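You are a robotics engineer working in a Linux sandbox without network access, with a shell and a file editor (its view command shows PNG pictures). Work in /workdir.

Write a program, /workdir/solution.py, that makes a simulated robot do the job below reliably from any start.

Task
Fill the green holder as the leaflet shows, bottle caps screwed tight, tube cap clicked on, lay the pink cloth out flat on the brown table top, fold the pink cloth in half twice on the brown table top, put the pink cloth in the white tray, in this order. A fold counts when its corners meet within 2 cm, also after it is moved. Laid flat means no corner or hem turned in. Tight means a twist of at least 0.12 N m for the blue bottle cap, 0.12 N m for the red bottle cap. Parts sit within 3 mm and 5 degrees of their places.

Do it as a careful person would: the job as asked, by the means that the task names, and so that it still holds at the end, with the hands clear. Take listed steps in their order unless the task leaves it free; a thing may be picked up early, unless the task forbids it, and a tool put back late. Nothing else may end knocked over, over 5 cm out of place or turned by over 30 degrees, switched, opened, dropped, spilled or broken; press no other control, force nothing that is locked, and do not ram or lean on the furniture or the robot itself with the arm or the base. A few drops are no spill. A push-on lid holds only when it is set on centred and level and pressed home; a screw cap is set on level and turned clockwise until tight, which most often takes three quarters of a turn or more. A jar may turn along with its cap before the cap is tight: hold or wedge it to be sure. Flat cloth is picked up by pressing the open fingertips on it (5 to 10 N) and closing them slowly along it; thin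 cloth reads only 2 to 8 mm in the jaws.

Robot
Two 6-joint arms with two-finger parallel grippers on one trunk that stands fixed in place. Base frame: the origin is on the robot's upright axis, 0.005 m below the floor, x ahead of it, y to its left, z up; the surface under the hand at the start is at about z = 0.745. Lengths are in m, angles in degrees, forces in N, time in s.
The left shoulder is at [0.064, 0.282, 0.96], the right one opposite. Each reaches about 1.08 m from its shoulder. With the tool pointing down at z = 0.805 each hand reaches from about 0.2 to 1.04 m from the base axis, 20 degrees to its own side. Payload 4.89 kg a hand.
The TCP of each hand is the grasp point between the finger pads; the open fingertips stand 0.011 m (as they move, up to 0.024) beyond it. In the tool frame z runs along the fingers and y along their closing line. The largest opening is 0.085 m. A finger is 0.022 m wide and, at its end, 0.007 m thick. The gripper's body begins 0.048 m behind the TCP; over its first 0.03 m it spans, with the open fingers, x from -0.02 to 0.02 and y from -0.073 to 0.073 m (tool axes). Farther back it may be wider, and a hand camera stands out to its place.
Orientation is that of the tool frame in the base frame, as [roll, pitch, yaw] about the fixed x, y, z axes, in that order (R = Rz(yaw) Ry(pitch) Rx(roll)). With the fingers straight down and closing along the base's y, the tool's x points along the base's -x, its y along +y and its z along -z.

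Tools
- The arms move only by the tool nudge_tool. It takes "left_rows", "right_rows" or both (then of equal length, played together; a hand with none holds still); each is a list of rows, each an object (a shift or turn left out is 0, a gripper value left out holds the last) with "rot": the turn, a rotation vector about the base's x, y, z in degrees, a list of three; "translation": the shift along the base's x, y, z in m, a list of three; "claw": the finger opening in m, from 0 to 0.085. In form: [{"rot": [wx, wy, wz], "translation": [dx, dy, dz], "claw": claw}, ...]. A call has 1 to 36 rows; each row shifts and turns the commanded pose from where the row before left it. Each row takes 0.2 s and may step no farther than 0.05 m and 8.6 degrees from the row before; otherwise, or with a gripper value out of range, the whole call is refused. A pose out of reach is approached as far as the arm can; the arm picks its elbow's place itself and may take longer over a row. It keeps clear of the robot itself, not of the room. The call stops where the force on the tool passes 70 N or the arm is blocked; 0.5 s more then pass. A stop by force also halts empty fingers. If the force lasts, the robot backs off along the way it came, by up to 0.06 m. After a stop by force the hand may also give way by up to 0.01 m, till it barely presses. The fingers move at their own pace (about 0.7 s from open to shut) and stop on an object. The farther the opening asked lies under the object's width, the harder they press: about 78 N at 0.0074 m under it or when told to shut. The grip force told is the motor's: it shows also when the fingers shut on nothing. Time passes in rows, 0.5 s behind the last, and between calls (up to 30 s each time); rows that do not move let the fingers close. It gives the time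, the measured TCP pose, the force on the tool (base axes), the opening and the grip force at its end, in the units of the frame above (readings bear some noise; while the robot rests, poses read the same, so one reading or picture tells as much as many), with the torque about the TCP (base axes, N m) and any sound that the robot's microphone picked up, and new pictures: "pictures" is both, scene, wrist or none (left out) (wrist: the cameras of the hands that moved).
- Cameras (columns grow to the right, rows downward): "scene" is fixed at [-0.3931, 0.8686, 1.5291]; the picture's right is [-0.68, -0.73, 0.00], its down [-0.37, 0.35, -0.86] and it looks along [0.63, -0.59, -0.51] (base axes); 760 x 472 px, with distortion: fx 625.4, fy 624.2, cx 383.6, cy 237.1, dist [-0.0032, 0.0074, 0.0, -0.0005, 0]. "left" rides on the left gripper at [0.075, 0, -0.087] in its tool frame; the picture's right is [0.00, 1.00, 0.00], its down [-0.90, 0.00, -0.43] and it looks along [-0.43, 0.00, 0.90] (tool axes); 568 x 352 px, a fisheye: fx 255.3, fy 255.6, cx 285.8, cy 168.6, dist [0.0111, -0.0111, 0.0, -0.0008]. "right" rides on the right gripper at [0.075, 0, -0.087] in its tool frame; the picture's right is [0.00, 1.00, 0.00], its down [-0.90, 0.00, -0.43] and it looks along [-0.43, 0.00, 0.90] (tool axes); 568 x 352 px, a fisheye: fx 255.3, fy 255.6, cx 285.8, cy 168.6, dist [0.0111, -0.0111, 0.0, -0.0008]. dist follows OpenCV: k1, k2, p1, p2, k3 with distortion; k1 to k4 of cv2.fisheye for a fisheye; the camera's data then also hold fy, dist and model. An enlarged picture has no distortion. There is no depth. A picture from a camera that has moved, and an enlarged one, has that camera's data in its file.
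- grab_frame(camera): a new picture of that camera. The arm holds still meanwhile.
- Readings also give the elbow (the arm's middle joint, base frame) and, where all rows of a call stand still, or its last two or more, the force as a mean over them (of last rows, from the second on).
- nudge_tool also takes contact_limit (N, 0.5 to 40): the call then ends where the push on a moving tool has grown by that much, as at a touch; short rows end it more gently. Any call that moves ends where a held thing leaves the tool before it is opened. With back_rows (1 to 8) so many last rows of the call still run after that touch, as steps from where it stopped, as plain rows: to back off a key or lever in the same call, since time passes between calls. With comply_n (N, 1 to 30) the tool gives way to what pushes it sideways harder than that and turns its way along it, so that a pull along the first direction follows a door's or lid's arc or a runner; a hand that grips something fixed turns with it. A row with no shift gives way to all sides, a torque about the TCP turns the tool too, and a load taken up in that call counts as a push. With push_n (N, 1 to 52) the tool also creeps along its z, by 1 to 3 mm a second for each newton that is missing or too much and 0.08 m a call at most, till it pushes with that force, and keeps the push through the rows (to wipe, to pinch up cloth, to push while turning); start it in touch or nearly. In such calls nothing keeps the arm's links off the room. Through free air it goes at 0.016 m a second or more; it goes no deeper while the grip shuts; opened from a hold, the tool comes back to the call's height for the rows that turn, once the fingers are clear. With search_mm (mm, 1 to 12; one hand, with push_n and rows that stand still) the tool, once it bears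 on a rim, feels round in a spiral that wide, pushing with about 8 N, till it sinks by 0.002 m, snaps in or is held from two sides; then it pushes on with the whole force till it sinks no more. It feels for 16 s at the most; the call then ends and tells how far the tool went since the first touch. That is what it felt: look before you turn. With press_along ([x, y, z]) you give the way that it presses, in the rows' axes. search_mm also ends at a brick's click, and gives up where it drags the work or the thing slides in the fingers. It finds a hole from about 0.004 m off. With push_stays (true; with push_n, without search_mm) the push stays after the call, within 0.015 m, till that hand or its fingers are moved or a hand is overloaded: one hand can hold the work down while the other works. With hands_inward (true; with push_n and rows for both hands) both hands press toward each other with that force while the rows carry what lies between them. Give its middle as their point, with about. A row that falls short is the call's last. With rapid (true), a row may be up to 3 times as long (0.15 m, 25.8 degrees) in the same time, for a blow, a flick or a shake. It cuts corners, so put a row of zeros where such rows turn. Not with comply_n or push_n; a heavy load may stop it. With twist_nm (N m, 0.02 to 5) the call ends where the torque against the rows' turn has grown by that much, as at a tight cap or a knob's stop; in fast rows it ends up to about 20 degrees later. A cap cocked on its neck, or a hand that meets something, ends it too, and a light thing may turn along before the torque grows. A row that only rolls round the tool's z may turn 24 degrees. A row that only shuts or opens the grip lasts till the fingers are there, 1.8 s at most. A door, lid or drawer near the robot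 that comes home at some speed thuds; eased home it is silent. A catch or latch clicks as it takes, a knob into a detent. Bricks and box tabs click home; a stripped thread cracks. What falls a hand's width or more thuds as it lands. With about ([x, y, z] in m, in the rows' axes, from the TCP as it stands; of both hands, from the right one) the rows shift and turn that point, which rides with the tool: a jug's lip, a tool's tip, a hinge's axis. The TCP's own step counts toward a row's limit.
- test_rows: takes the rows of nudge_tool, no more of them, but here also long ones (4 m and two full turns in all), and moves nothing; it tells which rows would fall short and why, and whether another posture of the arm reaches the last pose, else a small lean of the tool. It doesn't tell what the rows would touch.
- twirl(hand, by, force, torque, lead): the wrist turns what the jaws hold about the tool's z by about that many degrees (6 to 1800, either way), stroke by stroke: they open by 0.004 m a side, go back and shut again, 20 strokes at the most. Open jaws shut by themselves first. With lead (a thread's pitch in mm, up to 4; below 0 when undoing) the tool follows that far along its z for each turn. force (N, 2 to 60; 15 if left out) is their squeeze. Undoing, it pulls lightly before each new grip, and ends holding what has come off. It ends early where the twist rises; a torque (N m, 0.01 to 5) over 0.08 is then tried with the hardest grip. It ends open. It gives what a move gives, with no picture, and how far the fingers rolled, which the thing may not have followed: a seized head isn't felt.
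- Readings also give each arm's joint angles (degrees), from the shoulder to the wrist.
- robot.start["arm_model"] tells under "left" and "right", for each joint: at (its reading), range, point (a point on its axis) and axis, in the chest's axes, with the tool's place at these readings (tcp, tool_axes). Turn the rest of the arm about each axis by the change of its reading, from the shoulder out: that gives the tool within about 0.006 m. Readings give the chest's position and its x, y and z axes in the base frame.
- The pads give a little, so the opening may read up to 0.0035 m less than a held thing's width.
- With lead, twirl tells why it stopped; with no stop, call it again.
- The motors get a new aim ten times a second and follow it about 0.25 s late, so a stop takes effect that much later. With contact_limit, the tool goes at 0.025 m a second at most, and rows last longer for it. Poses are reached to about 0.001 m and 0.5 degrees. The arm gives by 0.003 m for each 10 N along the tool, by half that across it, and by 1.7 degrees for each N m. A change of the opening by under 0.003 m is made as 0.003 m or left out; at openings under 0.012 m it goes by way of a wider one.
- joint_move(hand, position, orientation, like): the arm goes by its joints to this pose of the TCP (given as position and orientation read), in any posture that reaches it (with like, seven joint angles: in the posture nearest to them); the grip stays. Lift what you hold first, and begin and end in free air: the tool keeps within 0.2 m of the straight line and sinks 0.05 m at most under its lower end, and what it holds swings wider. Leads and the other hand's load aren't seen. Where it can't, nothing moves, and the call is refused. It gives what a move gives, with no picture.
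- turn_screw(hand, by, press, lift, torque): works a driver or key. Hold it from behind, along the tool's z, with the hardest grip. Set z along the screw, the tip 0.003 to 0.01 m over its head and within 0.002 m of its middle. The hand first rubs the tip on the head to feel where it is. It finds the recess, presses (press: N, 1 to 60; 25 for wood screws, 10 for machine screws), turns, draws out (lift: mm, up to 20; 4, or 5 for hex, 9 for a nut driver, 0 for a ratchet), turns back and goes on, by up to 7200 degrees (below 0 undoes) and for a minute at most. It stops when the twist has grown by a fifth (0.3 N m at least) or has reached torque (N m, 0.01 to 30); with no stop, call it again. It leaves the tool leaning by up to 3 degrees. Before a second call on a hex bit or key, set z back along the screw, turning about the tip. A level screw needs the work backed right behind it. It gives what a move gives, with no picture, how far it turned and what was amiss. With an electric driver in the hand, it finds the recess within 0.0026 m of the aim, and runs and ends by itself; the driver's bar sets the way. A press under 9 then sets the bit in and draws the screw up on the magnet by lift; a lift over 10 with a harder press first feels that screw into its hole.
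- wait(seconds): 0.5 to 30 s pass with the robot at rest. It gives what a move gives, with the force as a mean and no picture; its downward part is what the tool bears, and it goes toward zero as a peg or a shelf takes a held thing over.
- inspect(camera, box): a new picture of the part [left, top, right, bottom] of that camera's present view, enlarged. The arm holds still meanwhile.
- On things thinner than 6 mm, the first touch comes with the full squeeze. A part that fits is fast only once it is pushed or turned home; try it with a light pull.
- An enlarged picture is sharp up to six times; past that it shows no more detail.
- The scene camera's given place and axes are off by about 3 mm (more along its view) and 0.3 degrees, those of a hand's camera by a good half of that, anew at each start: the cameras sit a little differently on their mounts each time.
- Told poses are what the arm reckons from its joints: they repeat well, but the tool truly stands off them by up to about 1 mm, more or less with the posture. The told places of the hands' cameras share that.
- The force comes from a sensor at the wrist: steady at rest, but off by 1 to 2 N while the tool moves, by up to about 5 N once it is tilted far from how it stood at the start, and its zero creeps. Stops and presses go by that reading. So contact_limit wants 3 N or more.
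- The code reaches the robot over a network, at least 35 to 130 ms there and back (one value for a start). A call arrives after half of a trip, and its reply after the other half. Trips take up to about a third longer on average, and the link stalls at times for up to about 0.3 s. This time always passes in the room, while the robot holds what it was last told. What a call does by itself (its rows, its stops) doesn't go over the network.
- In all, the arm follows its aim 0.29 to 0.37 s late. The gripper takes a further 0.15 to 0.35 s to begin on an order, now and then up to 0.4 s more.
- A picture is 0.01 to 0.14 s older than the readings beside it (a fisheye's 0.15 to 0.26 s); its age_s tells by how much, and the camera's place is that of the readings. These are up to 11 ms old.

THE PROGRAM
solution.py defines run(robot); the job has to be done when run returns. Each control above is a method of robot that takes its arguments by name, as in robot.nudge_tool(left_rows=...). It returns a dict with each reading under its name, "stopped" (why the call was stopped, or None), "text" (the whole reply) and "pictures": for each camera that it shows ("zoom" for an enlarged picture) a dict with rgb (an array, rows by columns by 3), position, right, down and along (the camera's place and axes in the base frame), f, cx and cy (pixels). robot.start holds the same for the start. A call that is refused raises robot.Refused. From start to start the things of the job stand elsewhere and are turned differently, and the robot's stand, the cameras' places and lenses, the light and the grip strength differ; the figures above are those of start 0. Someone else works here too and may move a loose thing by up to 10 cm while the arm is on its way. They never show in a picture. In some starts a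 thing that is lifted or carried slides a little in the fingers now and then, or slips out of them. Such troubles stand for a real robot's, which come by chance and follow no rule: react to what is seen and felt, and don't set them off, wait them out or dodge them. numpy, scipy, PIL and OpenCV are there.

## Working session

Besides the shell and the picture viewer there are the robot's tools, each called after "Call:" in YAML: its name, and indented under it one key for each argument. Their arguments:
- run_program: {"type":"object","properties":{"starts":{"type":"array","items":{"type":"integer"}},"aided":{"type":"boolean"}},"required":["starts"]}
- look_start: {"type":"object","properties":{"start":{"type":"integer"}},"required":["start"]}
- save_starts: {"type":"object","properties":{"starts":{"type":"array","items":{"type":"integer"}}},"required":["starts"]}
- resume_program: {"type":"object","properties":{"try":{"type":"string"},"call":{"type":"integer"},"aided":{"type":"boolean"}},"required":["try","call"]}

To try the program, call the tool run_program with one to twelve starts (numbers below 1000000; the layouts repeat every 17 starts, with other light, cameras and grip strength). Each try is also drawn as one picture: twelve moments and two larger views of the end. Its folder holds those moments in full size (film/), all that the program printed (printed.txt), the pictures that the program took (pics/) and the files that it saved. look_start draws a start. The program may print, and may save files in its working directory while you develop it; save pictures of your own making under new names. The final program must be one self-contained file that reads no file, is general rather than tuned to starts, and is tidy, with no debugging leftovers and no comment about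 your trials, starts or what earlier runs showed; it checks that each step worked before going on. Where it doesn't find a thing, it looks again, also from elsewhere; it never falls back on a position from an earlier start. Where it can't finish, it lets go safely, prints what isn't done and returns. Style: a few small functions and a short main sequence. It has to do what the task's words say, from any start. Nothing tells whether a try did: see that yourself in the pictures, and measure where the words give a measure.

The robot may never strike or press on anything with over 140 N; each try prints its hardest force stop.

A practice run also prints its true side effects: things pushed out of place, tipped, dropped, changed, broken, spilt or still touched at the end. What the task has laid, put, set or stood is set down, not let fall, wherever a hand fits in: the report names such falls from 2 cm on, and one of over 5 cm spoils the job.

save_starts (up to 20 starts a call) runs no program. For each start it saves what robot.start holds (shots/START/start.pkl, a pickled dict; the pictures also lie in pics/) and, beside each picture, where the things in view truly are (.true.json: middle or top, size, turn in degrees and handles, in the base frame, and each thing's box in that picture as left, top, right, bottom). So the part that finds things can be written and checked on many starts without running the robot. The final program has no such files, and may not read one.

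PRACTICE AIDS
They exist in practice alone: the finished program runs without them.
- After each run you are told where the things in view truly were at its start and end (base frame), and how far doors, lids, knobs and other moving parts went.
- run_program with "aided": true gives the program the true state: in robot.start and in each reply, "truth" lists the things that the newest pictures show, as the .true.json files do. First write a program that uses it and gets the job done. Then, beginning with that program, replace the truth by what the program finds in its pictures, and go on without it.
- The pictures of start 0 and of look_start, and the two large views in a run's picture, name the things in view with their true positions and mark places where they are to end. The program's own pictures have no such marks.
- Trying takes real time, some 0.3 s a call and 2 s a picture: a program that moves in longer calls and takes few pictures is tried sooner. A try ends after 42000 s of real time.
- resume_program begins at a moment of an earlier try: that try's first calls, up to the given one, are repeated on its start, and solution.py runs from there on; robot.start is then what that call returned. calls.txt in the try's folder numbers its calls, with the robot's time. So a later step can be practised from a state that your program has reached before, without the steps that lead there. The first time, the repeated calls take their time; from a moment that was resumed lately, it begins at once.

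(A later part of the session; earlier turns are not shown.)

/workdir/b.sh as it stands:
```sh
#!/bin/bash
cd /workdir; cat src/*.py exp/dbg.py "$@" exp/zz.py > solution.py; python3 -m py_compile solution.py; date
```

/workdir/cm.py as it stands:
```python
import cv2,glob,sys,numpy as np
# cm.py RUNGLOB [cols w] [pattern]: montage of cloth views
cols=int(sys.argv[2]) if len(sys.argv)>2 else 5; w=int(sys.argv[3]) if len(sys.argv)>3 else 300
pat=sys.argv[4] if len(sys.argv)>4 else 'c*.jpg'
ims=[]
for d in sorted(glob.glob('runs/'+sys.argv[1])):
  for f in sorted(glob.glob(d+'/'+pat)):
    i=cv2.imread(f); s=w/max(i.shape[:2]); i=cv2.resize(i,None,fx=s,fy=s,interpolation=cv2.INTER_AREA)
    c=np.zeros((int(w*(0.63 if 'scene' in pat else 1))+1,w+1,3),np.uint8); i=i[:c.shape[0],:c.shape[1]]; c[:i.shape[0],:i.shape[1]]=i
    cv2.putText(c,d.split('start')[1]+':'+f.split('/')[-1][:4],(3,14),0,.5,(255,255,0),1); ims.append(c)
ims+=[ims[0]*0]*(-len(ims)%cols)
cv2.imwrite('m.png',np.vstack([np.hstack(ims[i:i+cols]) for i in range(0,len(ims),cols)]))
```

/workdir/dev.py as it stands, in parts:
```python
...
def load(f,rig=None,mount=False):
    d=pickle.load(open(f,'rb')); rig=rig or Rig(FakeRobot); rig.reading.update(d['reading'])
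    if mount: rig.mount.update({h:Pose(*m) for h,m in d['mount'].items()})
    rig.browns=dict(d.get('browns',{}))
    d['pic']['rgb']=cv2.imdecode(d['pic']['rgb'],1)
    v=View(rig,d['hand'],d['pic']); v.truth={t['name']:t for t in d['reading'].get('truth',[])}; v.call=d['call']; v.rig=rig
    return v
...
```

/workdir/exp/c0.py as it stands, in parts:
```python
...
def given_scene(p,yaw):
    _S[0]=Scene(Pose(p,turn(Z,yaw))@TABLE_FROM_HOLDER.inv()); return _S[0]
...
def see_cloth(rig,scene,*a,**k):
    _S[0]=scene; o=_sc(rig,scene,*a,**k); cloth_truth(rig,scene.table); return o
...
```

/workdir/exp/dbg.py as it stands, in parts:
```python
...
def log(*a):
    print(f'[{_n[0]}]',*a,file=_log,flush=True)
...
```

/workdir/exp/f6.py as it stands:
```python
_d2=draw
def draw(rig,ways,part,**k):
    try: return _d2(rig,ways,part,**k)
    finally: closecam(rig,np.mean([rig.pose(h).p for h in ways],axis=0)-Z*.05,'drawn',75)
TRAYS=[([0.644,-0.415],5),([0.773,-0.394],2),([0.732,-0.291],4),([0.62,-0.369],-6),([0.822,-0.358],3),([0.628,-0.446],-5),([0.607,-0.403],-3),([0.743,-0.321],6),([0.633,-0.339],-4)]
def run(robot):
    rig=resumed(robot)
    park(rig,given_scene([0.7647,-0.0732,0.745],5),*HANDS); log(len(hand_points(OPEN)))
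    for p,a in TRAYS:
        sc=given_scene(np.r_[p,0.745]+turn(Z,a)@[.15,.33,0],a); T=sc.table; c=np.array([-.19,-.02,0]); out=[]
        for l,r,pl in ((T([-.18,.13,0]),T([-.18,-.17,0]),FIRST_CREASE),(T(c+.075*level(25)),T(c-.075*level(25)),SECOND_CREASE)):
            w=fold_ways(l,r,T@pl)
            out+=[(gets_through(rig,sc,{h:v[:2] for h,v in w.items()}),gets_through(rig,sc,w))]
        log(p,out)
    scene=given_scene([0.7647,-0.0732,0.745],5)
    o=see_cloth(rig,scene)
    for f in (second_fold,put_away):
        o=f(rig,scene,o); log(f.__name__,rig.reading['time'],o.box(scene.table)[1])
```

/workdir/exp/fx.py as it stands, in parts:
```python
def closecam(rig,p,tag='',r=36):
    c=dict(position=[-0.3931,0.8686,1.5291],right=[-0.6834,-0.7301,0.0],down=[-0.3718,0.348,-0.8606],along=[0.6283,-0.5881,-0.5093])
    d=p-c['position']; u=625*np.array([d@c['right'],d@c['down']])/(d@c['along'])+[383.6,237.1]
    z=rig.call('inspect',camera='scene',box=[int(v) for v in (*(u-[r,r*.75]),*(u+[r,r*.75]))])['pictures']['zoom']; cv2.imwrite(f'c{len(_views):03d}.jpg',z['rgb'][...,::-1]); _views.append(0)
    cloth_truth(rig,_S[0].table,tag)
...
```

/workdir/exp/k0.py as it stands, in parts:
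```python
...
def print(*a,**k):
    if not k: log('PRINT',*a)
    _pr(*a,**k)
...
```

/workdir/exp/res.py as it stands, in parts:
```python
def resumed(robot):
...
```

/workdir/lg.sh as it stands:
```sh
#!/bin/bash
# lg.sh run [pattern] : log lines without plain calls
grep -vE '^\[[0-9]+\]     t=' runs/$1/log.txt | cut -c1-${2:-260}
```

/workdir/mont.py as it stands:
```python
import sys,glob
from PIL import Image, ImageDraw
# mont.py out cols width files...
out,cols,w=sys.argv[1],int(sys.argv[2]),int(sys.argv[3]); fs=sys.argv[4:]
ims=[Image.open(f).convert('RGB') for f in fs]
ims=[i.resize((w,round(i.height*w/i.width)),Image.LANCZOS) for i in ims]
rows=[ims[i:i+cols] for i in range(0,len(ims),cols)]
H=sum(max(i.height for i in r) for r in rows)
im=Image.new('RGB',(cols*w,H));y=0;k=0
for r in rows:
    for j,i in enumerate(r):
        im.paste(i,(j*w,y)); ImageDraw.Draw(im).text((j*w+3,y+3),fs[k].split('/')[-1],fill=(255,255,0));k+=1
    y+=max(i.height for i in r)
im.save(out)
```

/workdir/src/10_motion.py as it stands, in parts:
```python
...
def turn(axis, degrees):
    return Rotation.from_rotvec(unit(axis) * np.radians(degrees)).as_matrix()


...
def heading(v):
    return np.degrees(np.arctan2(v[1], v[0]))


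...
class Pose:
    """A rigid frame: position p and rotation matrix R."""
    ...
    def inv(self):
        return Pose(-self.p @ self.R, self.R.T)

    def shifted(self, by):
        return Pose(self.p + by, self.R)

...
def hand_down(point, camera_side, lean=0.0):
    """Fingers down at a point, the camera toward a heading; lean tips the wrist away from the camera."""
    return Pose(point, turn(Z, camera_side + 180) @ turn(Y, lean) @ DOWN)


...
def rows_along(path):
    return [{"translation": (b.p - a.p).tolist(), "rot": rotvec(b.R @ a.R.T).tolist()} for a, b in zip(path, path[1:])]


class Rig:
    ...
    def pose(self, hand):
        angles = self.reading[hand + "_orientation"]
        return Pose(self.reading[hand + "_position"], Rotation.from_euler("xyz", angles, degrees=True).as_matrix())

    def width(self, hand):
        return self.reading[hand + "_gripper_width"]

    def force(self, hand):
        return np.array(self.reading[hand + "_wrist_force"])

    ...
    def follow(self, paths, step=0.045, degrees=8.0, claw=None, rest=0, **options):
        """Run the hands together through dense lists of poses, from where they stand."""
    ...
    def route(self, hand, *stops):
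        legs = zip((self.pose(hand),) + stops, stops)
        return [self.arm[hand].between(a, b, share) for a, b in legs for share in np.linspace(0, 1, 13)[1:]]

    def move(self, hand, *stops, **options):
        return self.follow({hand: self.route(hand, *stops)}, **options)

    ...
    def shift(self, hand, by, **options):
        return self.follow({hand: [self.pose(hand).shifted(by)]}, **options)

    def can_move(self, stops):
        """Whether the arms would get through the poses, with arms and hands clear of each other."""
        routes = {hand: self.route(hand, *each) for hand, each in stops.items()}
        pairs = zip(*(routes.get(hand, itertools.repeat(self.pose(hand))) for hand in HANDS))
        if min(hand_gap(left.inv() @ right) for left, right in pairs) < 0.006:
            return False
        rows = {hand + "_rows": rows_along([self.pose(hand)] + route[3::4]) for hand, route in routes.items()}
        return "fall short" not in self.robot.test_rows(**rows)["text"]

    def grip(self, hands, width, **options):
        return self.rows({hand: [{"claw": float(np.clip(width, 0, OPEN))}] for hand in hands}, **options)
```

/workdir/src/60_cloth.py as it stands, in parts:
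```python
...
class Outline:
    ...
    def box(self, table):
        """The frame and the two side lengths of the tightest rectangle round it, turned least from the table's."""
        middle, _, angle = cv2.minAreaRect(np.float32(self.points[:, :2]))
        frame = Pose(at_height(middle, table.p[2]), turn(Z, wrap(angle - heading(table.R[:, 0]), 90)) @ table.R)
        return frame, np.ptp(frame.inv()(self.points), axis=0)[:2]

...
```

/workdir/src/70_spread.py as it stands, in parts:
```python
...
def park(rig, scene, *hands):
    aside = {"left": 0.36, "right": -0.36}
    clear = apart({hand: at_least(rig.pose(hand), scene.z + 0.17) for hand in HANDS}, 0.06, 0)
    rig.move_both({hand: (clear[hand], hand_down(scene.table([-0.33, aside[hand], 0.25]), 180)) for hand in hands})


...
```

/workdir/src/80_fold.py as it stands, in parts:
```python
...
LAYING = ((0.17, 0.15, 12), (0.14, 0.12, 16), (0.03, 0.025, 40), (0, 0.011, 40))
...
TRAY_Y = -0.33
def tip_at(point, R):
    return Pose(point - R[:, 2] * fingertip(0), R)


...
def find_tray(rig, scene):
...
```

View /workdir/m.png

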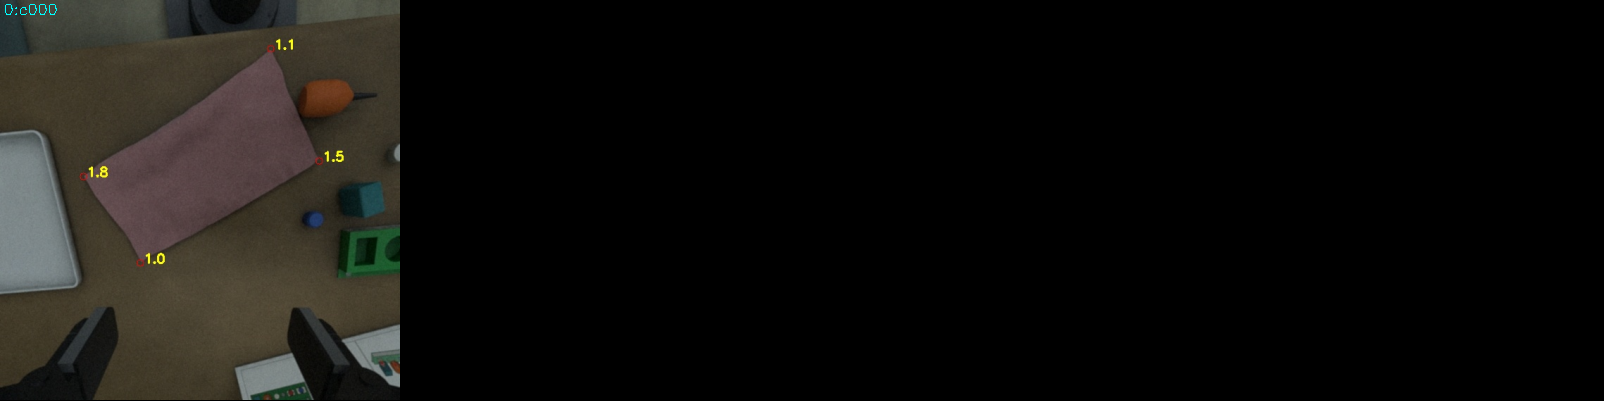

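```bash
cd /workdir && python3 - <<'EOF'
p='/workdir/src/10_motion.py'; s=open(p).read()
s=s.replace('''        rows = {hand + "_rows": rows_along([self.pose(hand)] + route[3::4]) for hand, route in routes.items()}
''','''        skip = 4 if max(map(len, stops.values())) <= 12 else 6
        rows = {hand + "_rows": rows_along(([self.pose(hand)] + route)[::skip]) for hand, route in routes.items()}
''')
open(p,'w').write(s)
EOF
./b.sh exp/k0.py exp/c0.py exp/res.py exp/fx.py exp/f6.py
```

```text
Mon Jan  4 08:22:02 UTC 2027
```

Call:
resume_program:
  try: "runs/036_start0"
  call: 127
  aided: true

```text
start 0: the program ran to its end; ended at 285 s after 69 calls; force stops 0; side effects: none; picture: runs/040_start0/film.png
truly, at the start (base frame, m): cleaner dropper bottle middle [0.561, 0.352, 0.786], turned 115.0 degrees; anti-static dropper bottle middle [0.578, 0.288, 0.786], turned 144.0 degrees; yellow dusting brush middle [0.502, 0.246, 0.752], turned 94.0 degrees; purple swab tube middle [0.445, 0.389, 0.781], turned -179.0 degrees; orange dust blower middle [0.478, 0.055, 0.791], turned 39.0 degrees; teal polishing block middle [0.612, 0.113, 0.771], turned -70.0 degrees; blue bottle cap middle [0.64, 0.057, 0.757], turned 42.0 degrees; red bottle cap middle [0.622, 0.224, 0.757], turned -147.0 degrees; white tube cap middle [0.551, 0.164, 0.753], turned -112.0 degrees; pink cloth middle [0.674, -0.115, 0.762], its own corners [[0.675, -0.05, 0.746], [0.745, -0.127, 0.746], [0.755, -0.22, 0.746], [0.593, -0.125, 0.746]], 31% lying open; brown table top top [0.764, -0.073, 0.745], turned -85.0 degrees; tray top [0.644, -0.415, 0.749], turned -85.0 degrees; white tray middle [0.644, -0.415, 0.755], turned -85.0 degrees; wiping kit leaflet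 middle [0.933, 0.184, 0.878], turned -72.0 degrees
truly, at the end (base frame, m): cleaner dropper bottle middle [0.561, 0.352, 0.786], turned 115.0 degrees; anti-static dropper bottle middle [0.578, 0.288, 0.786], turned 144.0 degrees; yellow dusting brush middle [0.502, 0.246, 0.752], turned 94.0 degrees; purple swab tube middle [0.445, 0.389, 0.781], turned -179.0 degrees; orange dust blower middle [0.489, 0.067, 0.764], turned 4.0 degrees; teal polishing block middle [0.612, 0.113, 0.771], turned -70.0 degrees; blue bottle cap middle [0.64, 0.057, 0.757], turned 42.0 degrees; red bottle cap middle [0.622, 0.224, 0.757], turned -147.0 degrees; white tube cap middle [0.551, 0.164, 0.753], turned -112.0 degrees; pink cloth middle [0.641, -0.403, 0.759], its own corners [[0.657, -0.328, 0.752], [0.656, -0.307, 0.763], [0.686, -0.332, 0.756], [0.68, -0.326, 0.756]], 25% lying open; brown table top top [0.764, -0.073, 0.745], turned -85.0 degrees; tray top [0.644, -0.415, 0.749], turned -85.0 degrees; white tray middle [0.644, -0.415, 0.755], turned -85.0 degrees
```

```bash
cd /workdir && ./lg.sh 040_start0 140; grep -c "other arm" runs/040*/log.txt; python3 cm.py '040*' 4 400
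```

```text
[1] 2781
[1] [0.644, -0.415] [(True, True), (True, True)]
[1] [0.773, -0.394] [(True, True), (True, True)]
[1] [0.732, -0.291] [(True, True), (True, True)]
[1] [0.62, -0.369] [(True, True), (True, True)]
[1] [0.822, -0.358] [(True, True), (True, True)]
[1] [0.628, -0.446] [(True, True), (True, True)]
[1] [0.607, -0.403] [(True, True), (True, True)]
[1] [0.743, -0.321] [(True, True), (True, True)]
[1] [0.633, -0.339] [(True, True), (True, True)]
[3] OUTLINE v 0 area 0.495 edges [0.302, 0.296] [([-0.067, -0.124], 80, 2.6, [300, 146]), ([-0.328, 0.083], 89, 2.3, [297, 77]), ([-0.193, 0
[3] CLOTH  [[-0.192, 0.144, 0.001], [-0.194, 0.146, 0.006], [-0.07, -0.121, 0.006], [-0.071, -0.123, 0.006]] 0.5 0.765
[7] PINCH [('left', 0.0032, 77.1, 0.9, 120, 9), ('right', 0.0043, 11.1, 0.6, -14, 9)]
[9] CLOTH drawn [[-0.074, 0.058, 0.031], [-0.095, 0.05, 0.032], [-0.043, 0.055, 0.037], [-0.046, 0.048, 0.031]] 0.08 0.921
[11] CLOTH drawn [[-0.124, 0.055, 0.003], [-0.134, 0.051, 0.001], [-0.123, 0.057, 0.01], [-0.12, 0.049, 0.013]] 0.24 0.776
[16] OUTLINE v 3 area 0.257 edges [] [([-0.118, -0.092], 93, 1.4, [141, 155]), ([-0.27, 0.063], 91, 2.6, [147, 147]), ([-0.272, -0.088], 98,
[16] CLOTH  [[-0.124, 0.055, 0.002], [-0.134, 0.051, 0.001], [-0.122, 0.057, 0.011], [-0.119, 0.049, 0.013]] 0.25 0.768
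[16] second_fold 246.6 [0.1572 0.1552]
[23] PINCH [('right', 0.0041, 21.4, 0.5, -76, 0)]
[25] CLOTH drawn [[-0.129, -0.247, 0.009], [-0.129, -0.223, 0.018], [-0.099, -0.282, 0.032], [-0.11, -0.255, 0.017]] 0.19 0.825
[26] TAUT 0.741 0.7
[27] CLOTH drawn [[-0.129, -0.246, 0.007], [-0.129, -0.223, 0.018], [-0.099, -0.272, 0.019], [-0.107, -0.25, 0.015]] 0.2 0.792
[31] OUTLINE v 7 area 0.249 edges [] [([-0.061, -0.374], 93, 1.8, [116, 139]), ([-0.245, -0.27], 95, 2.0, [138, 128]), ([-0.199, -0.402], 10
[31] CLOTH  [[-0.129, -0.244, 0.007], [-0.129, -0.223, 0.018], [-0.101, -0.251, 0.011], [-0.106, -0.244, 0.011]] 0.25 0.778
[31] put_away 284.9 [0.1455 0.1747]
0
```

View /workdir/m.png

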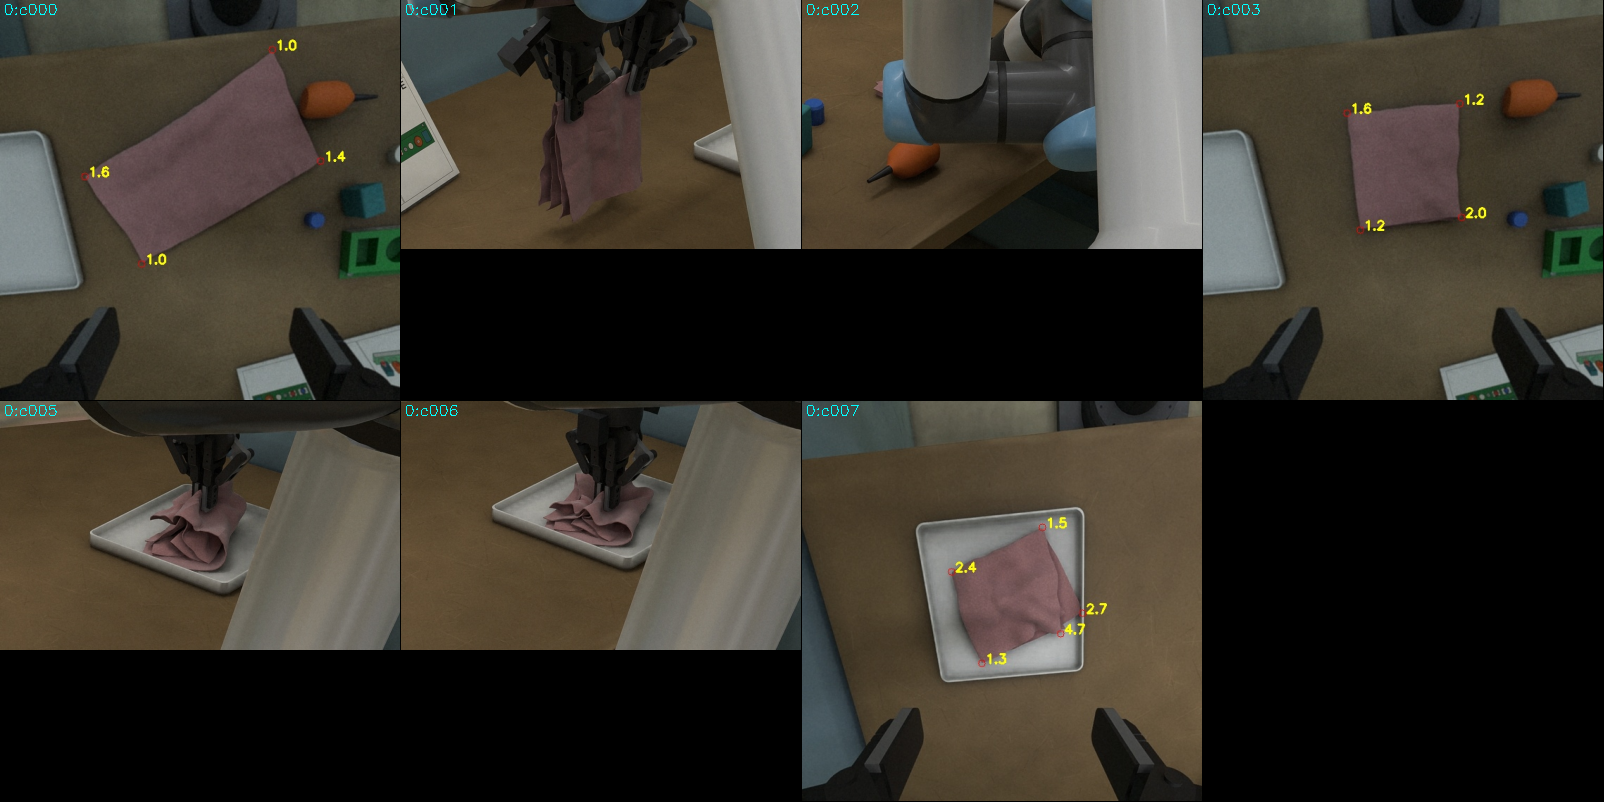

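```bash
cd /workdir && grep -E '^\[(20|21|22|23)\]     t' runs/040_start0/log.txt | cut -c1-330; grep -nE " 246\.[56] s" runs/040_start0/calls.txt
```

```text
[20]     t=255.9 w=217 nudge  r:[0.5715, -0.1063, 0.7995] [179.7, 0.1, -85.8] F[0.6, -0.1, 0.6] T[0.01, 0.07, 0.01] w0.0847 g0.0 
[21]     t=257.9 w=220 nudge {'contact_limit': 8} r:[0.5716, -0.1063, 0.7705] [179.7, 0.1, -85.9] F[0.6, -0.2, 0.8] T[0.01, 0.06, 0.02] w0.0847 g0.2 
[22]     t=266.9 w=289 nudge {'push_n': 7} r:[0.5729, -0.1061, 0.773] [180.0, 0.2, -86.0] F[1.1, 0.9, 7.0] T[0.07, 0.02, -0.06] w0.0041 g22.1 
[23]     t=268.2 w=299 nudge  r:[0.5715, -0.1071, 0.7837] [179.9, 0.2, -86.0] F[0.2, 0.4, 0.1] T[-0.05, 0.04, -0.02] w0.0041 g21.4 
180:180 246.6 s nudge_tool
```

```bash
cd /workdir
cat > exp/f7.py <<'EOF'
def run(robot):
    rig=resumed(robot); scene=given_scene([0.7647,-0.0732,0.745],5); T=scene.table; h='right'
    o=see_cloth(rig,scene); park(rig,scene,'left'); tray=find_tray(rig,scene)
    F,sides=o.box(T); cam=lambda tag,r=50: closecam(rig,rig.pose(h).p-Z*.03,tag,r)
    hold=lambda F,x,y,z,lean: F@Pose([x,y,z],turn(Y,-lean))@tip_at(0*Z,hand_down(Y,-90).R)
    op=0.04; L=45; up=(op/2+0.007)*np.sin(np.radians(L))+0.0005; fw=(op/2)*np.cos(np.radians(L)); e=-sides[0]/2; y=0.015
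    rig.move(h,hold(F,e-0.02+fw,y,0.12,L),hold(F,e-0.02+fw,y,up+.012,L),claw=op)
    rig.shift(h,-Z*.02,step=.003,contact_limit=3); cam('start')
    rig.follow({h:[rig.pose(h).shifted(Z*.001),rig.pose(h).shifted(F.R@[.045,0,.001])]},step=.006); cam('under')
    rig.rows({h:[{'claw':w} for w in (.027,.013,0)]+[{}]*3}); log('W',rig.width(h),rig.reading[h+'_grip_force']); cam('shut')
    rig.move(h,hold(F,e+.06,y,.16,10),hold(tray,-0.035+.17,y,.15,10),step=.025,rest=2); cam('hang',75)
    rig.move(h,*[hold(tray,-0.035+b,y,u+0.004,l*.75) for b,u,l in LAYING[1:]],step=.02); cam('laid',75)
    rig.grip([h],rig.width(h)+.012); p=rig.pose(h)
    rig.follow({h:[p.shifted(-p.R[:,2]*.05),p.shifted(-p.R[:,2]*.05+Z*.05)]},step=.012)
    see_cloth(rig,scene,h,y=TRAY_Y)
EOF
./b.sh exp/k0.py exp/c0.py exp/res.py exp/fx.py exp/f7.py
```

```text
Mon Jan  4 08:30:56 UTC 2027
```

Call:
resume_program:
  try: "runs/040_start0"
  call: 180
  aided: true

```text
start 0: the program ran to its end; ended at 292 s after 21 calls; force stops 0; side effects: none; picture: runs/041_start0/film.png
truly, at the start (base frame, m): cleaner dropper bottle middle [0.561, 0.352, 0.786], turned 115.0 degrees; anti-static dropper bottle middle [0.578, 0.288, 0.786], turned 144.0 degrees; yellow dusting brush middle [0.502, 0.246, 0.752], turned 94.0 degrees; purple swab tube middle [0.445, 0.389, 0.781], turned -179.0 degrees; orange dust blower middle [0.478, 0.055, 0.791], turned 39.0 degrees; teal polishing block middle [0.612, 0.113, 0.771], turned -70.0 degrees; blue bottle cap middle [0.64, 0.057, 0.757], turned 42.0 degrees; red bottle cap middle [0.622, 0.224, 0.757], turned -147.0 degrees; white tube cap middle [0.551, 0.164, 0.753], turned -112.0 degrees; pink cloth middle [0.674, -0.115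, 0.762], its own corners [[0.675, -0.05, 0.746], [0.745, -0.127, 0.746], [0.755, -0.22, 0.746], [0.593, -0.125, 0.746]], 31% lying open; brown table top top [0.764, -0.073, 0.745], turned -85.0 degrees; tray top [0.644, -0.415, 0.749], turned -85.0 degrees; white tray middle [0.644, -0.415, 0.755], turned -85.0 degrees; wiping kit leaflet middle [0.933, 0.184, 0.878], turned -72.0 degrees
truly, at the end (base frame, m): cleaner dropper bottle middle [0.561, 0.352, 0.786], turned 115.0 degrees; anti-static dropper bottle middle [0.578, 0.288, 0.786], turned 144.0 degrees; yellow dusting brush middle [0.502, 0.246, 0.752], turned 94.0 degrees; purple swab tube middle [0.445, 0.389, 0.781], turned -179.0 degrees; orange dust blower middle [0.489, 0.067, 0.764], turned 4.0 degrees; teal polishing block middle [0.612, 0.113, 0.771], turned -70.0 degrees; blue bottle cap middle [0.64, 0.057, 0.757], turned 42.0 degrees; red bottle cap middle [0.622, 0.224, 0.757], turned -147.0 degrees; white tube cap middle [0.551, 0.164, 0.753], turned -112.0 degrees; pink cloth middle [0.663, -0.405, 0.76], its own corners [[0.733, -0.333, 0.752], [0.684, -0.361, 0.75], [0.713, -0.325, 0.75], [0.724, -0.332, 0.758]], 23% lying open; brown table top top [0.764, -0.073, 0.745], turned -85.0 degrees; tray top [0.644, -0.415, 0.749], turned -85.0 degrees; white tray middle [0.644, -0.415, 0.755], turned -85.0 degrees
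```

```bash
cd /workdir && ./lg.sh 041_start0 140; python3 cm.py '041*' 4 400
```

```text
[2] OUTLINE v 0 area 0.256 edges [] [([-0.118, -0.092], 91, 2.0, [143, 152]), ([-0.27, 0.063], 90, 2.5, [148, 147]), ([-0.271, -0.088], 97, 
[2] CLOTH  [[-0.124, 0.055, 0.002], [-0.134, 0.051, 0.001], [-0.122, 0.057, 0.011], [-0.119, 0.049, 0.013]] 0.25 0.768
[8] CLOTH start [[-0.124, 0.055, 0.002], [-0.134, 0.051, 0.001], [-0.122, 0.057, 0.011], [-0.119, 0.049, 0.013]] 0.25 0.768
[10] CLOTH under [[-0.124, 0.055, 0.002], [-0.134, 0.051, 0.001], [-0.122, 0.057, 0.012], [-0.118, 0.049, 0.013]] 0.25 0.773
[11] W 0.0032 16.0
[12] CLOTH shut [[-0.122, 0.056, 0.002], [-0.132, 0.052, 0.001], [-0.121, 0.057, 0.009], [-0.116, 0.048, 0.012]] 0.24 0.778
[14] CLOTH hang [[-0.012, -0.246, 0.024], [-0.045, -0.249, 0.02], [0.015, -0.244, 0.043], [0.014, -0.251, 0.032]] 0.12 0.911
[16] CLOTH laid [[-0.054, -0.258, 0.005], [-0.106, -0.28, 0.005], [-0.075, -0.248, 0.006], [-0.065, -0.255, 0.012]] 0.22 0.78
[20] OUTLINE v 7 area 0.238 edges [] [([-0.203, -0.248], 95, 2.0, [139, 129]), ([-0.052, -0.386], 99, 1.9, [86, 145]), ([-0.2, -0.39], 101, 
[20] CLOTH  [[-0.054, -0.256, 0.007], [-0.105, -0.28, 0.005], [-0.073, -0.246, 0.005], [-0.063, -0.254, 0.013]] 0.23 0.777
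```

View /workdir/m.png

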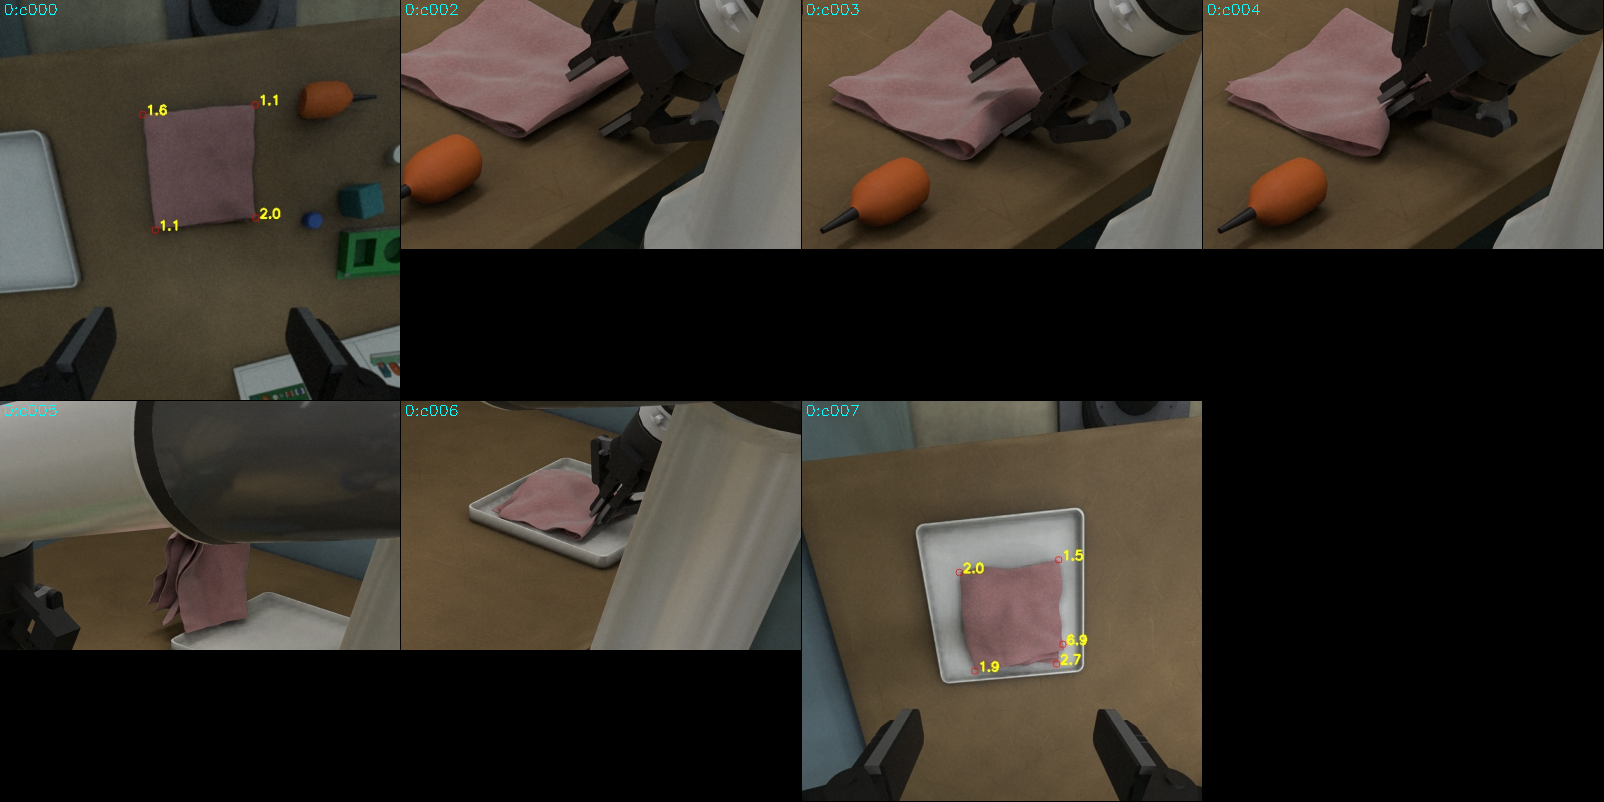

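```bash
cd /workdir && cat > exp/f7.py <<'EOF'
def run(robot):
    rig=resumed(robot); scene=given_scene([0.7647,-0.0732,0.745],5); T=scene.table; h='right'
    o=see_cloth(rig,scene); park(rig,scene,'left'); tray=find_tray(rig,scene); log('TRAY',T.inv()(tray.p),heading(tray.R[:,0]))
    F,sides=o.box(T); cam=lambda tag,r=50: closecam(rig,rig.pose(h).p-Z*.03,tag,r)
    hold=lambda F,y,z,lean: F@Pose([0,y,z],turn(X,lean))@tip_at(0*Z,hand_down(Y,180).R)
    op=0.04; L=48; up=(op/2+0.007)*np.sin(np.radians(L))+0.0005; fw=(op/2)*np.cos(np.radians(L)); e=-sides[1]/2
    rig.move(h,hold(F,e-0.015+fw,0.12,L),hold(F,e-0.015+fw,up+.012,L),claw=op)
    rig.shift(h,-Z*.02,step=.003,contact_limit=3); log('touch',rig.pose(h).p-hold(F,e-0.015+fw,up,L).p,rig.force(h))
    rig.follow({h:[rig.pose(h).shifted(Z*.001),rig.pose(h).shifted(F.R@[0,.05,.001])]},step=.006); cam('under')
    rig.rows({h:[{'claw':w} for w in (.027,.013,0)]+[{}]*3}); log('W',rig.width(h),rig.reading[h+'_grip_force']); cam('shut')
    rig.move(h,hold(F,e+.01,.04,L),hold(tray,0.06,.042,L),step=.015); cam('rim',75)
    rig.move(h,hold(tray,0,.035,40),hold(tray,-0.05,.018,30),step=.012); cam('laid',75); log(rig.force(h),rig.width(h))
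    rig.grip([h],rig.width(h)+.012); p=rig.pose(h)
    rig.follow({h:[p.shifted(-p.R[:,2]*.05),p.shifted(-p.R[:,2]*.05+Z*.05)]},step=.012)
    see_cloth(rig,scene,h,y=TRAY_Y); closecam(rig,tray.p,'',50)
EOF
./b.sh exp/k0.py exp/c0.py exp/res.py exp/fx.py exp/f7.py
```

```text
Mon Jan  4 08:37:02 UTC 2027
```

Call:
resume_program:
  try: "runs/040_start0"
  call: 180
  aided: true

```text
start 0: the program ran to its end; ended at 286 s after 21 calls; force stops 0; side effects: none; picture: runs/042_start0/film.png
truly, at the start (base frame, m): cleaner dropper bottle middle [0.561, 0.352, 0.786], turned 115.0 degrees; anti-static dropper bottle middle [0.578, 0.288, 0.786], turned 144.0 degrees; yellow dusting brush middle [0.502, 0.246, 0.752], turned 94.0 degrees; purple swab tube middle [0.445, 0.389, 0.781], turned -179.0 degrees; orange dust blower middle [0.478, 0.055, 0.791], turned 39.0 degrees; teal polishing block middle [0.612, 0.113, 0.771], turned -70.0 degrees; blue bottle cap middle [0.64, 0.057, 0.757], turned 42.0 degrees; red bottle cap middle [0.622, 0.224, 0.757], turned -147.0 degrees; white tube cap middle [0.551, 0.164, 0.753], turned -112.0 degrees; pink cloth middle [0.674, -0.115, 0.762], its own corners [[0.675, -0.05, 0.746], [0.745, -0.127, 0.746], [0.755, -0.22, 0.746], [0.593, -0.125, 0.746]], 31% lying open; brown table top top [0.764, -0.073, 0.745], turned -85.0 degrees; tray top [0.644, -0.415, 0.749], turned -85.0 degrees; white tray middle [0.644, -0.415, 0.755], turned -85.0 degrees; wiping kit leaflet middle [0.933, 0.184, 0.878], turned -72.0 degrees
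truly, at the end (base frame, m): cleaner dropper bottle middle [0.561, 0.352, 0.786], turned 115.0 degrees; anti-static dropper bottle middle [0.578, 0.288, 0.786], turned 144.0 degrees; yellow dusting brush middle [0.502, 0.246, 0.752], turned 94.0 degrees; purple swab tube middle [0.445, 0.389, 0.781], turned -179.0 degrees; orange dust blower middle [0.489, 0.067, 0.764], turned 4.0 degrees; teal polishing block middle [0.612, 0.113, 0.771], turned -70.0 degrees; blue bottle cap middle [0.64, 0.057, 0.757], turned 42.0 degrees; red bottle cap middle [0.622, 0.224, 0.757], turned -147.0 degrees; white tube cap middle [0.551, 0.164, 0.753], turned -112.0 degrees; pink cloth middle [0.638, -0.371, 0.761], its own corners [[0.698, -0.299, 0.771], [0.689, -0.3, 0.769], [0.703, -0.303, 0.772], [0.71, -0.31, 0.77]], 24% lying open; brown table top top [0.764, -0.073, 0.745], turned -85.0 degrees; tray top [0.644, -0.415, 0.749], turned -85.0 degrees; white tray middle [0.644, -0.415, 0.755], turned -85.0 degrees
```

```bash
cd /workdir && ./lg.sh 042_start0 140; python3 cm.py '042*' 4 400
```

```text
[2] OUTLINE v 0 area 0.256 edges [] [([-0.118, -0.092], 94, 1.5, [144, 151]), ([-0.27, 0.062], 92, 2.6, [147, 146]), ([-0.271, -0.088], 95, 
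[2] CLOTH  [[-0.124, 0.055, 0.002], [-0.134, 0.051, 0.001], [-0.122, 0.057, 0.011], [-0.119, 0.049, 0.013]] 0.25 0.768
[5] TRAY [-0.1497 -0.3277  0.    ] 5.162236213684082
[7] touch [ 0.0001  0.0001 -0.0024] [-0.1  0.5  1.6]
[9] CLOTH under [[-0.124, 0.055, 0.002], [-0.134, 0.051, 0.001], [-0.122, 0.057, 0.012], [-0.119, 0.05, 0.013]] 0.25 0.773
[10] W 0.0032 15.6
[11] CLOTH shut [[-0.124, 0.055, 0.002], [-0.134, 0.051, 0.001], [-0.122, 0.057, 0.012], [-0.118, 0.049, 0.013]] 0.24 0.79
[13] CLOTH rim [[-0.086, -0.162, 0.001], [-0.095, -0.165, 0.001], [-0.084, -0.163, 0.008], [-0.077, -0.17, 0.01]] 0.23 0.814
[15] CLOTH laid [[-0.086, -0.218, 0.026], [-0.095, -0.218, 0.024], [-0.081, -0.222, 0.027], [-0.075, -0.229, 0.024]] 0.21 0.807
[15] [-0.4 -0.6 -0.3] 0.0032
[19] OUTLINE v 6 area 0.309 edges [] [([-0.074, -0.339], 88, 3.8, [65, 58]), ([-0.211, -0.361], 95, 2.3, [78, 189]), ([-0.219, -0.171], 79, 
[19] CLOTH  [[-0.086, -0.219, 0.026], [-0.095, -0.219, 0.024], [-0.081, -0.224, 0.027], [-0.075, -0.231, 0.025]] 0.24 0.795
[20] CLOTH  [[-0.086, -0.219, 0.026], [-0.095, -0.219, 0.024], [-0.081, -0.224, 0.027], [-0.075, -0.231, 0.025]] 0.24 0.794
```

View /workdir/m.png

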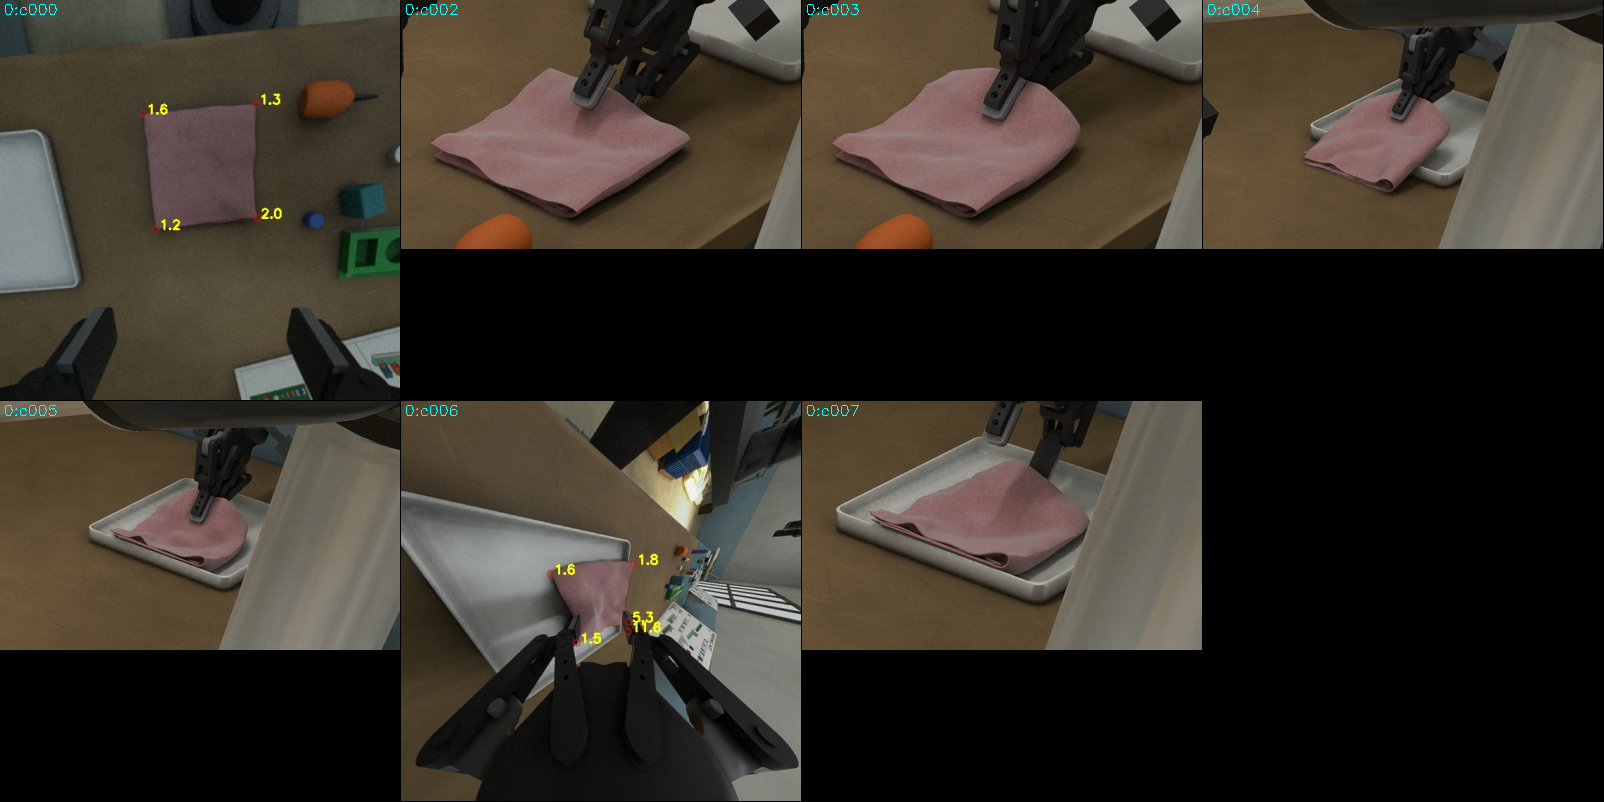

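```bash
cd /workdir && grep -E '^\[(7|16|17|18)\]     t' runs/042_start0/log.txt | cut -c1-400; grep -ohE "stopped[^;]{0,110}" runs/0[12]*/log.txt | sed -E 's/[0-9]+(\.[0-9]+)?/N/g' | sort | uniq -c | sort -rn | head -14
```

```text
[7]     t=260.0 w=12 nudge {'contact_limit': 3} r:[0.58, -0.2032, 0.7795] [132.2, -0.1, -175.5] F[-0.1, 0.5, 1.6] T[0.0, -0.11, -0.01] w0.04 g0.1 ["stopped in row 7 (right hand): the force on the tool changed by as much as was asked; the commanded pose now lies on the row's line, as far along as t"]
[16]     t=283.0 w=108 nudge  r:[0.6411, -0.4087, 0.7943] [139.9, -0.5, -174.0] F[-0.5, -0.4, -0.1] T[0.01, -0.1, 0.0] w0.0151 g0.1 ['hardest press of base, trunk or arm so far: 78 N', 'stops so far: 1']
[17]     t=284.4 w=114 nudge  r:[0.6401, -0.4189, 0.8104] [139.9, -0.7, -173.6] F[-0.3, -0.1, -0.1] T[-0.02, -0.08, -0.02] w0.0151 g0.1 ['the right forearm leant on something, up to 66 N', 'hardest press of base, trunk or arm so far: 78 N', 'stops so far: 2', 'stopped in row 4 (right hand): the arm was blocked (forearm on something outside); the commanded pose is now the measured one']
[18]     t=285.3 w=118 nudge  r:[0.6386, -0.4187, 0.8162] [139.8, -0.8, -173.6] F[0.0, -1.0, -0.2] T[0.09, -0.05, 0.0] w0.0623 g0.0 ['the right forearm leant on something, up to 42 N', 'hardest press of base, trunk or arm so far: 78 N', 'stops so far: 3', 'stopped in row 2 (right hand): the arm was blocked; the commanded pose is now the measured one']
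    158 stopped in row N (left hand): the force on the tool changed by as much as was asked
     34 stopped: the twist at the wrist rose to the torque asked for']
     10 stopped in row N (left hand)': "the force on the tool changed by as much as was asked
      7 stopped': None, 'text': 'every row is in reach', 'every row is in reach': '', 'truth': [{'name': 'cleaner dropper bot
      5 stopped: it has come off its thread and is still held']
      5 stopped in row N (left hand): it sank and bears again, or is held from two sides
      4 stopped on its way: stopped in row N (left hand): the held thing left the tool
      4 stopped in row N (left hand): the held thing left the tool
      3 stopped in row N (right hand): the force on the tool changed by as much as was asked
      2 stopped': None, 'text': 'left hand would fall short: row N, N (row N: the arm would meet the other arm
      1 stopped: out of reach
      1 stopped: " + stopped)
```

```bash
cd /workdir && grep -lE "leant|hardest press" runs/*/log.txt; grep -E '^\[(12|14)\]     t' runs/042_start0/log.txt | cut -c1-420; ls runs/042_start0/film; python3 - <<'EOF'
import pickle,json,glob
d=pickle.load(open('/workdir/runs/042_start0/view006.pkl','rb'))['reading']; print(d['right_joint angles'],d['right_elbow'])
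known='dropper brush swab blower polishing cap cloth tray leaflet'.split()
for t in d['truth']:
    if not any(k in t['name'] for k in known): print({k:v for k,v in t.items() if k!='box'})
EOF
python3 mont.py m.png 2 760 $(ls runs/042_start0/film/* | tail -1) shots/0/pics/*scene*.png
```

```text
runs/018_start12/log.txt
runs/042_start0/log.txt
[12]     t=278.8 w=82 nudge  r:[0.6404, -0.3718, 0.8042] [132.0, 0.2, -174.8] F[-0.6, -0.2, -0.4] T[-0.02, -0.08, -0.02] w0.0032 g15.7 
[14]     t=281.6 w=98 nudge  r:[0.6409, -0.4092, 0.7942] [140.0, -0.5, -174.0] F[-0.4, -0.6, -0.3] T[0.05, -0.1, -0.02] w0.0032 g15.8 ['the right forearm leant on something, up to 79 N', 'hardest press of base, trunk or arm so far: 78 N', 'stops so far: 1', 'stopped in row 7 (right hand): the arm was blocked (forearm on something outside); the commanded pose is now the measured one']
00_243s.png
01_243s.png
02_258s.png
03_258s.png
04_258s.png
05_258s.png
06_275s.png
07_275s.png
08_275s.png
09_275s.png
10_286s.png
11_286s.png
[-26.9, 32.9, 0.0, 101.1, 108.6, 57.8, -40.5] [0.269, -0.518, 1.3169]
{'name': 'brown table top', 'top': [0.764, -0.073, 0.745], 'size': [1.18, 0.68], 'yaw': -85.0}
```

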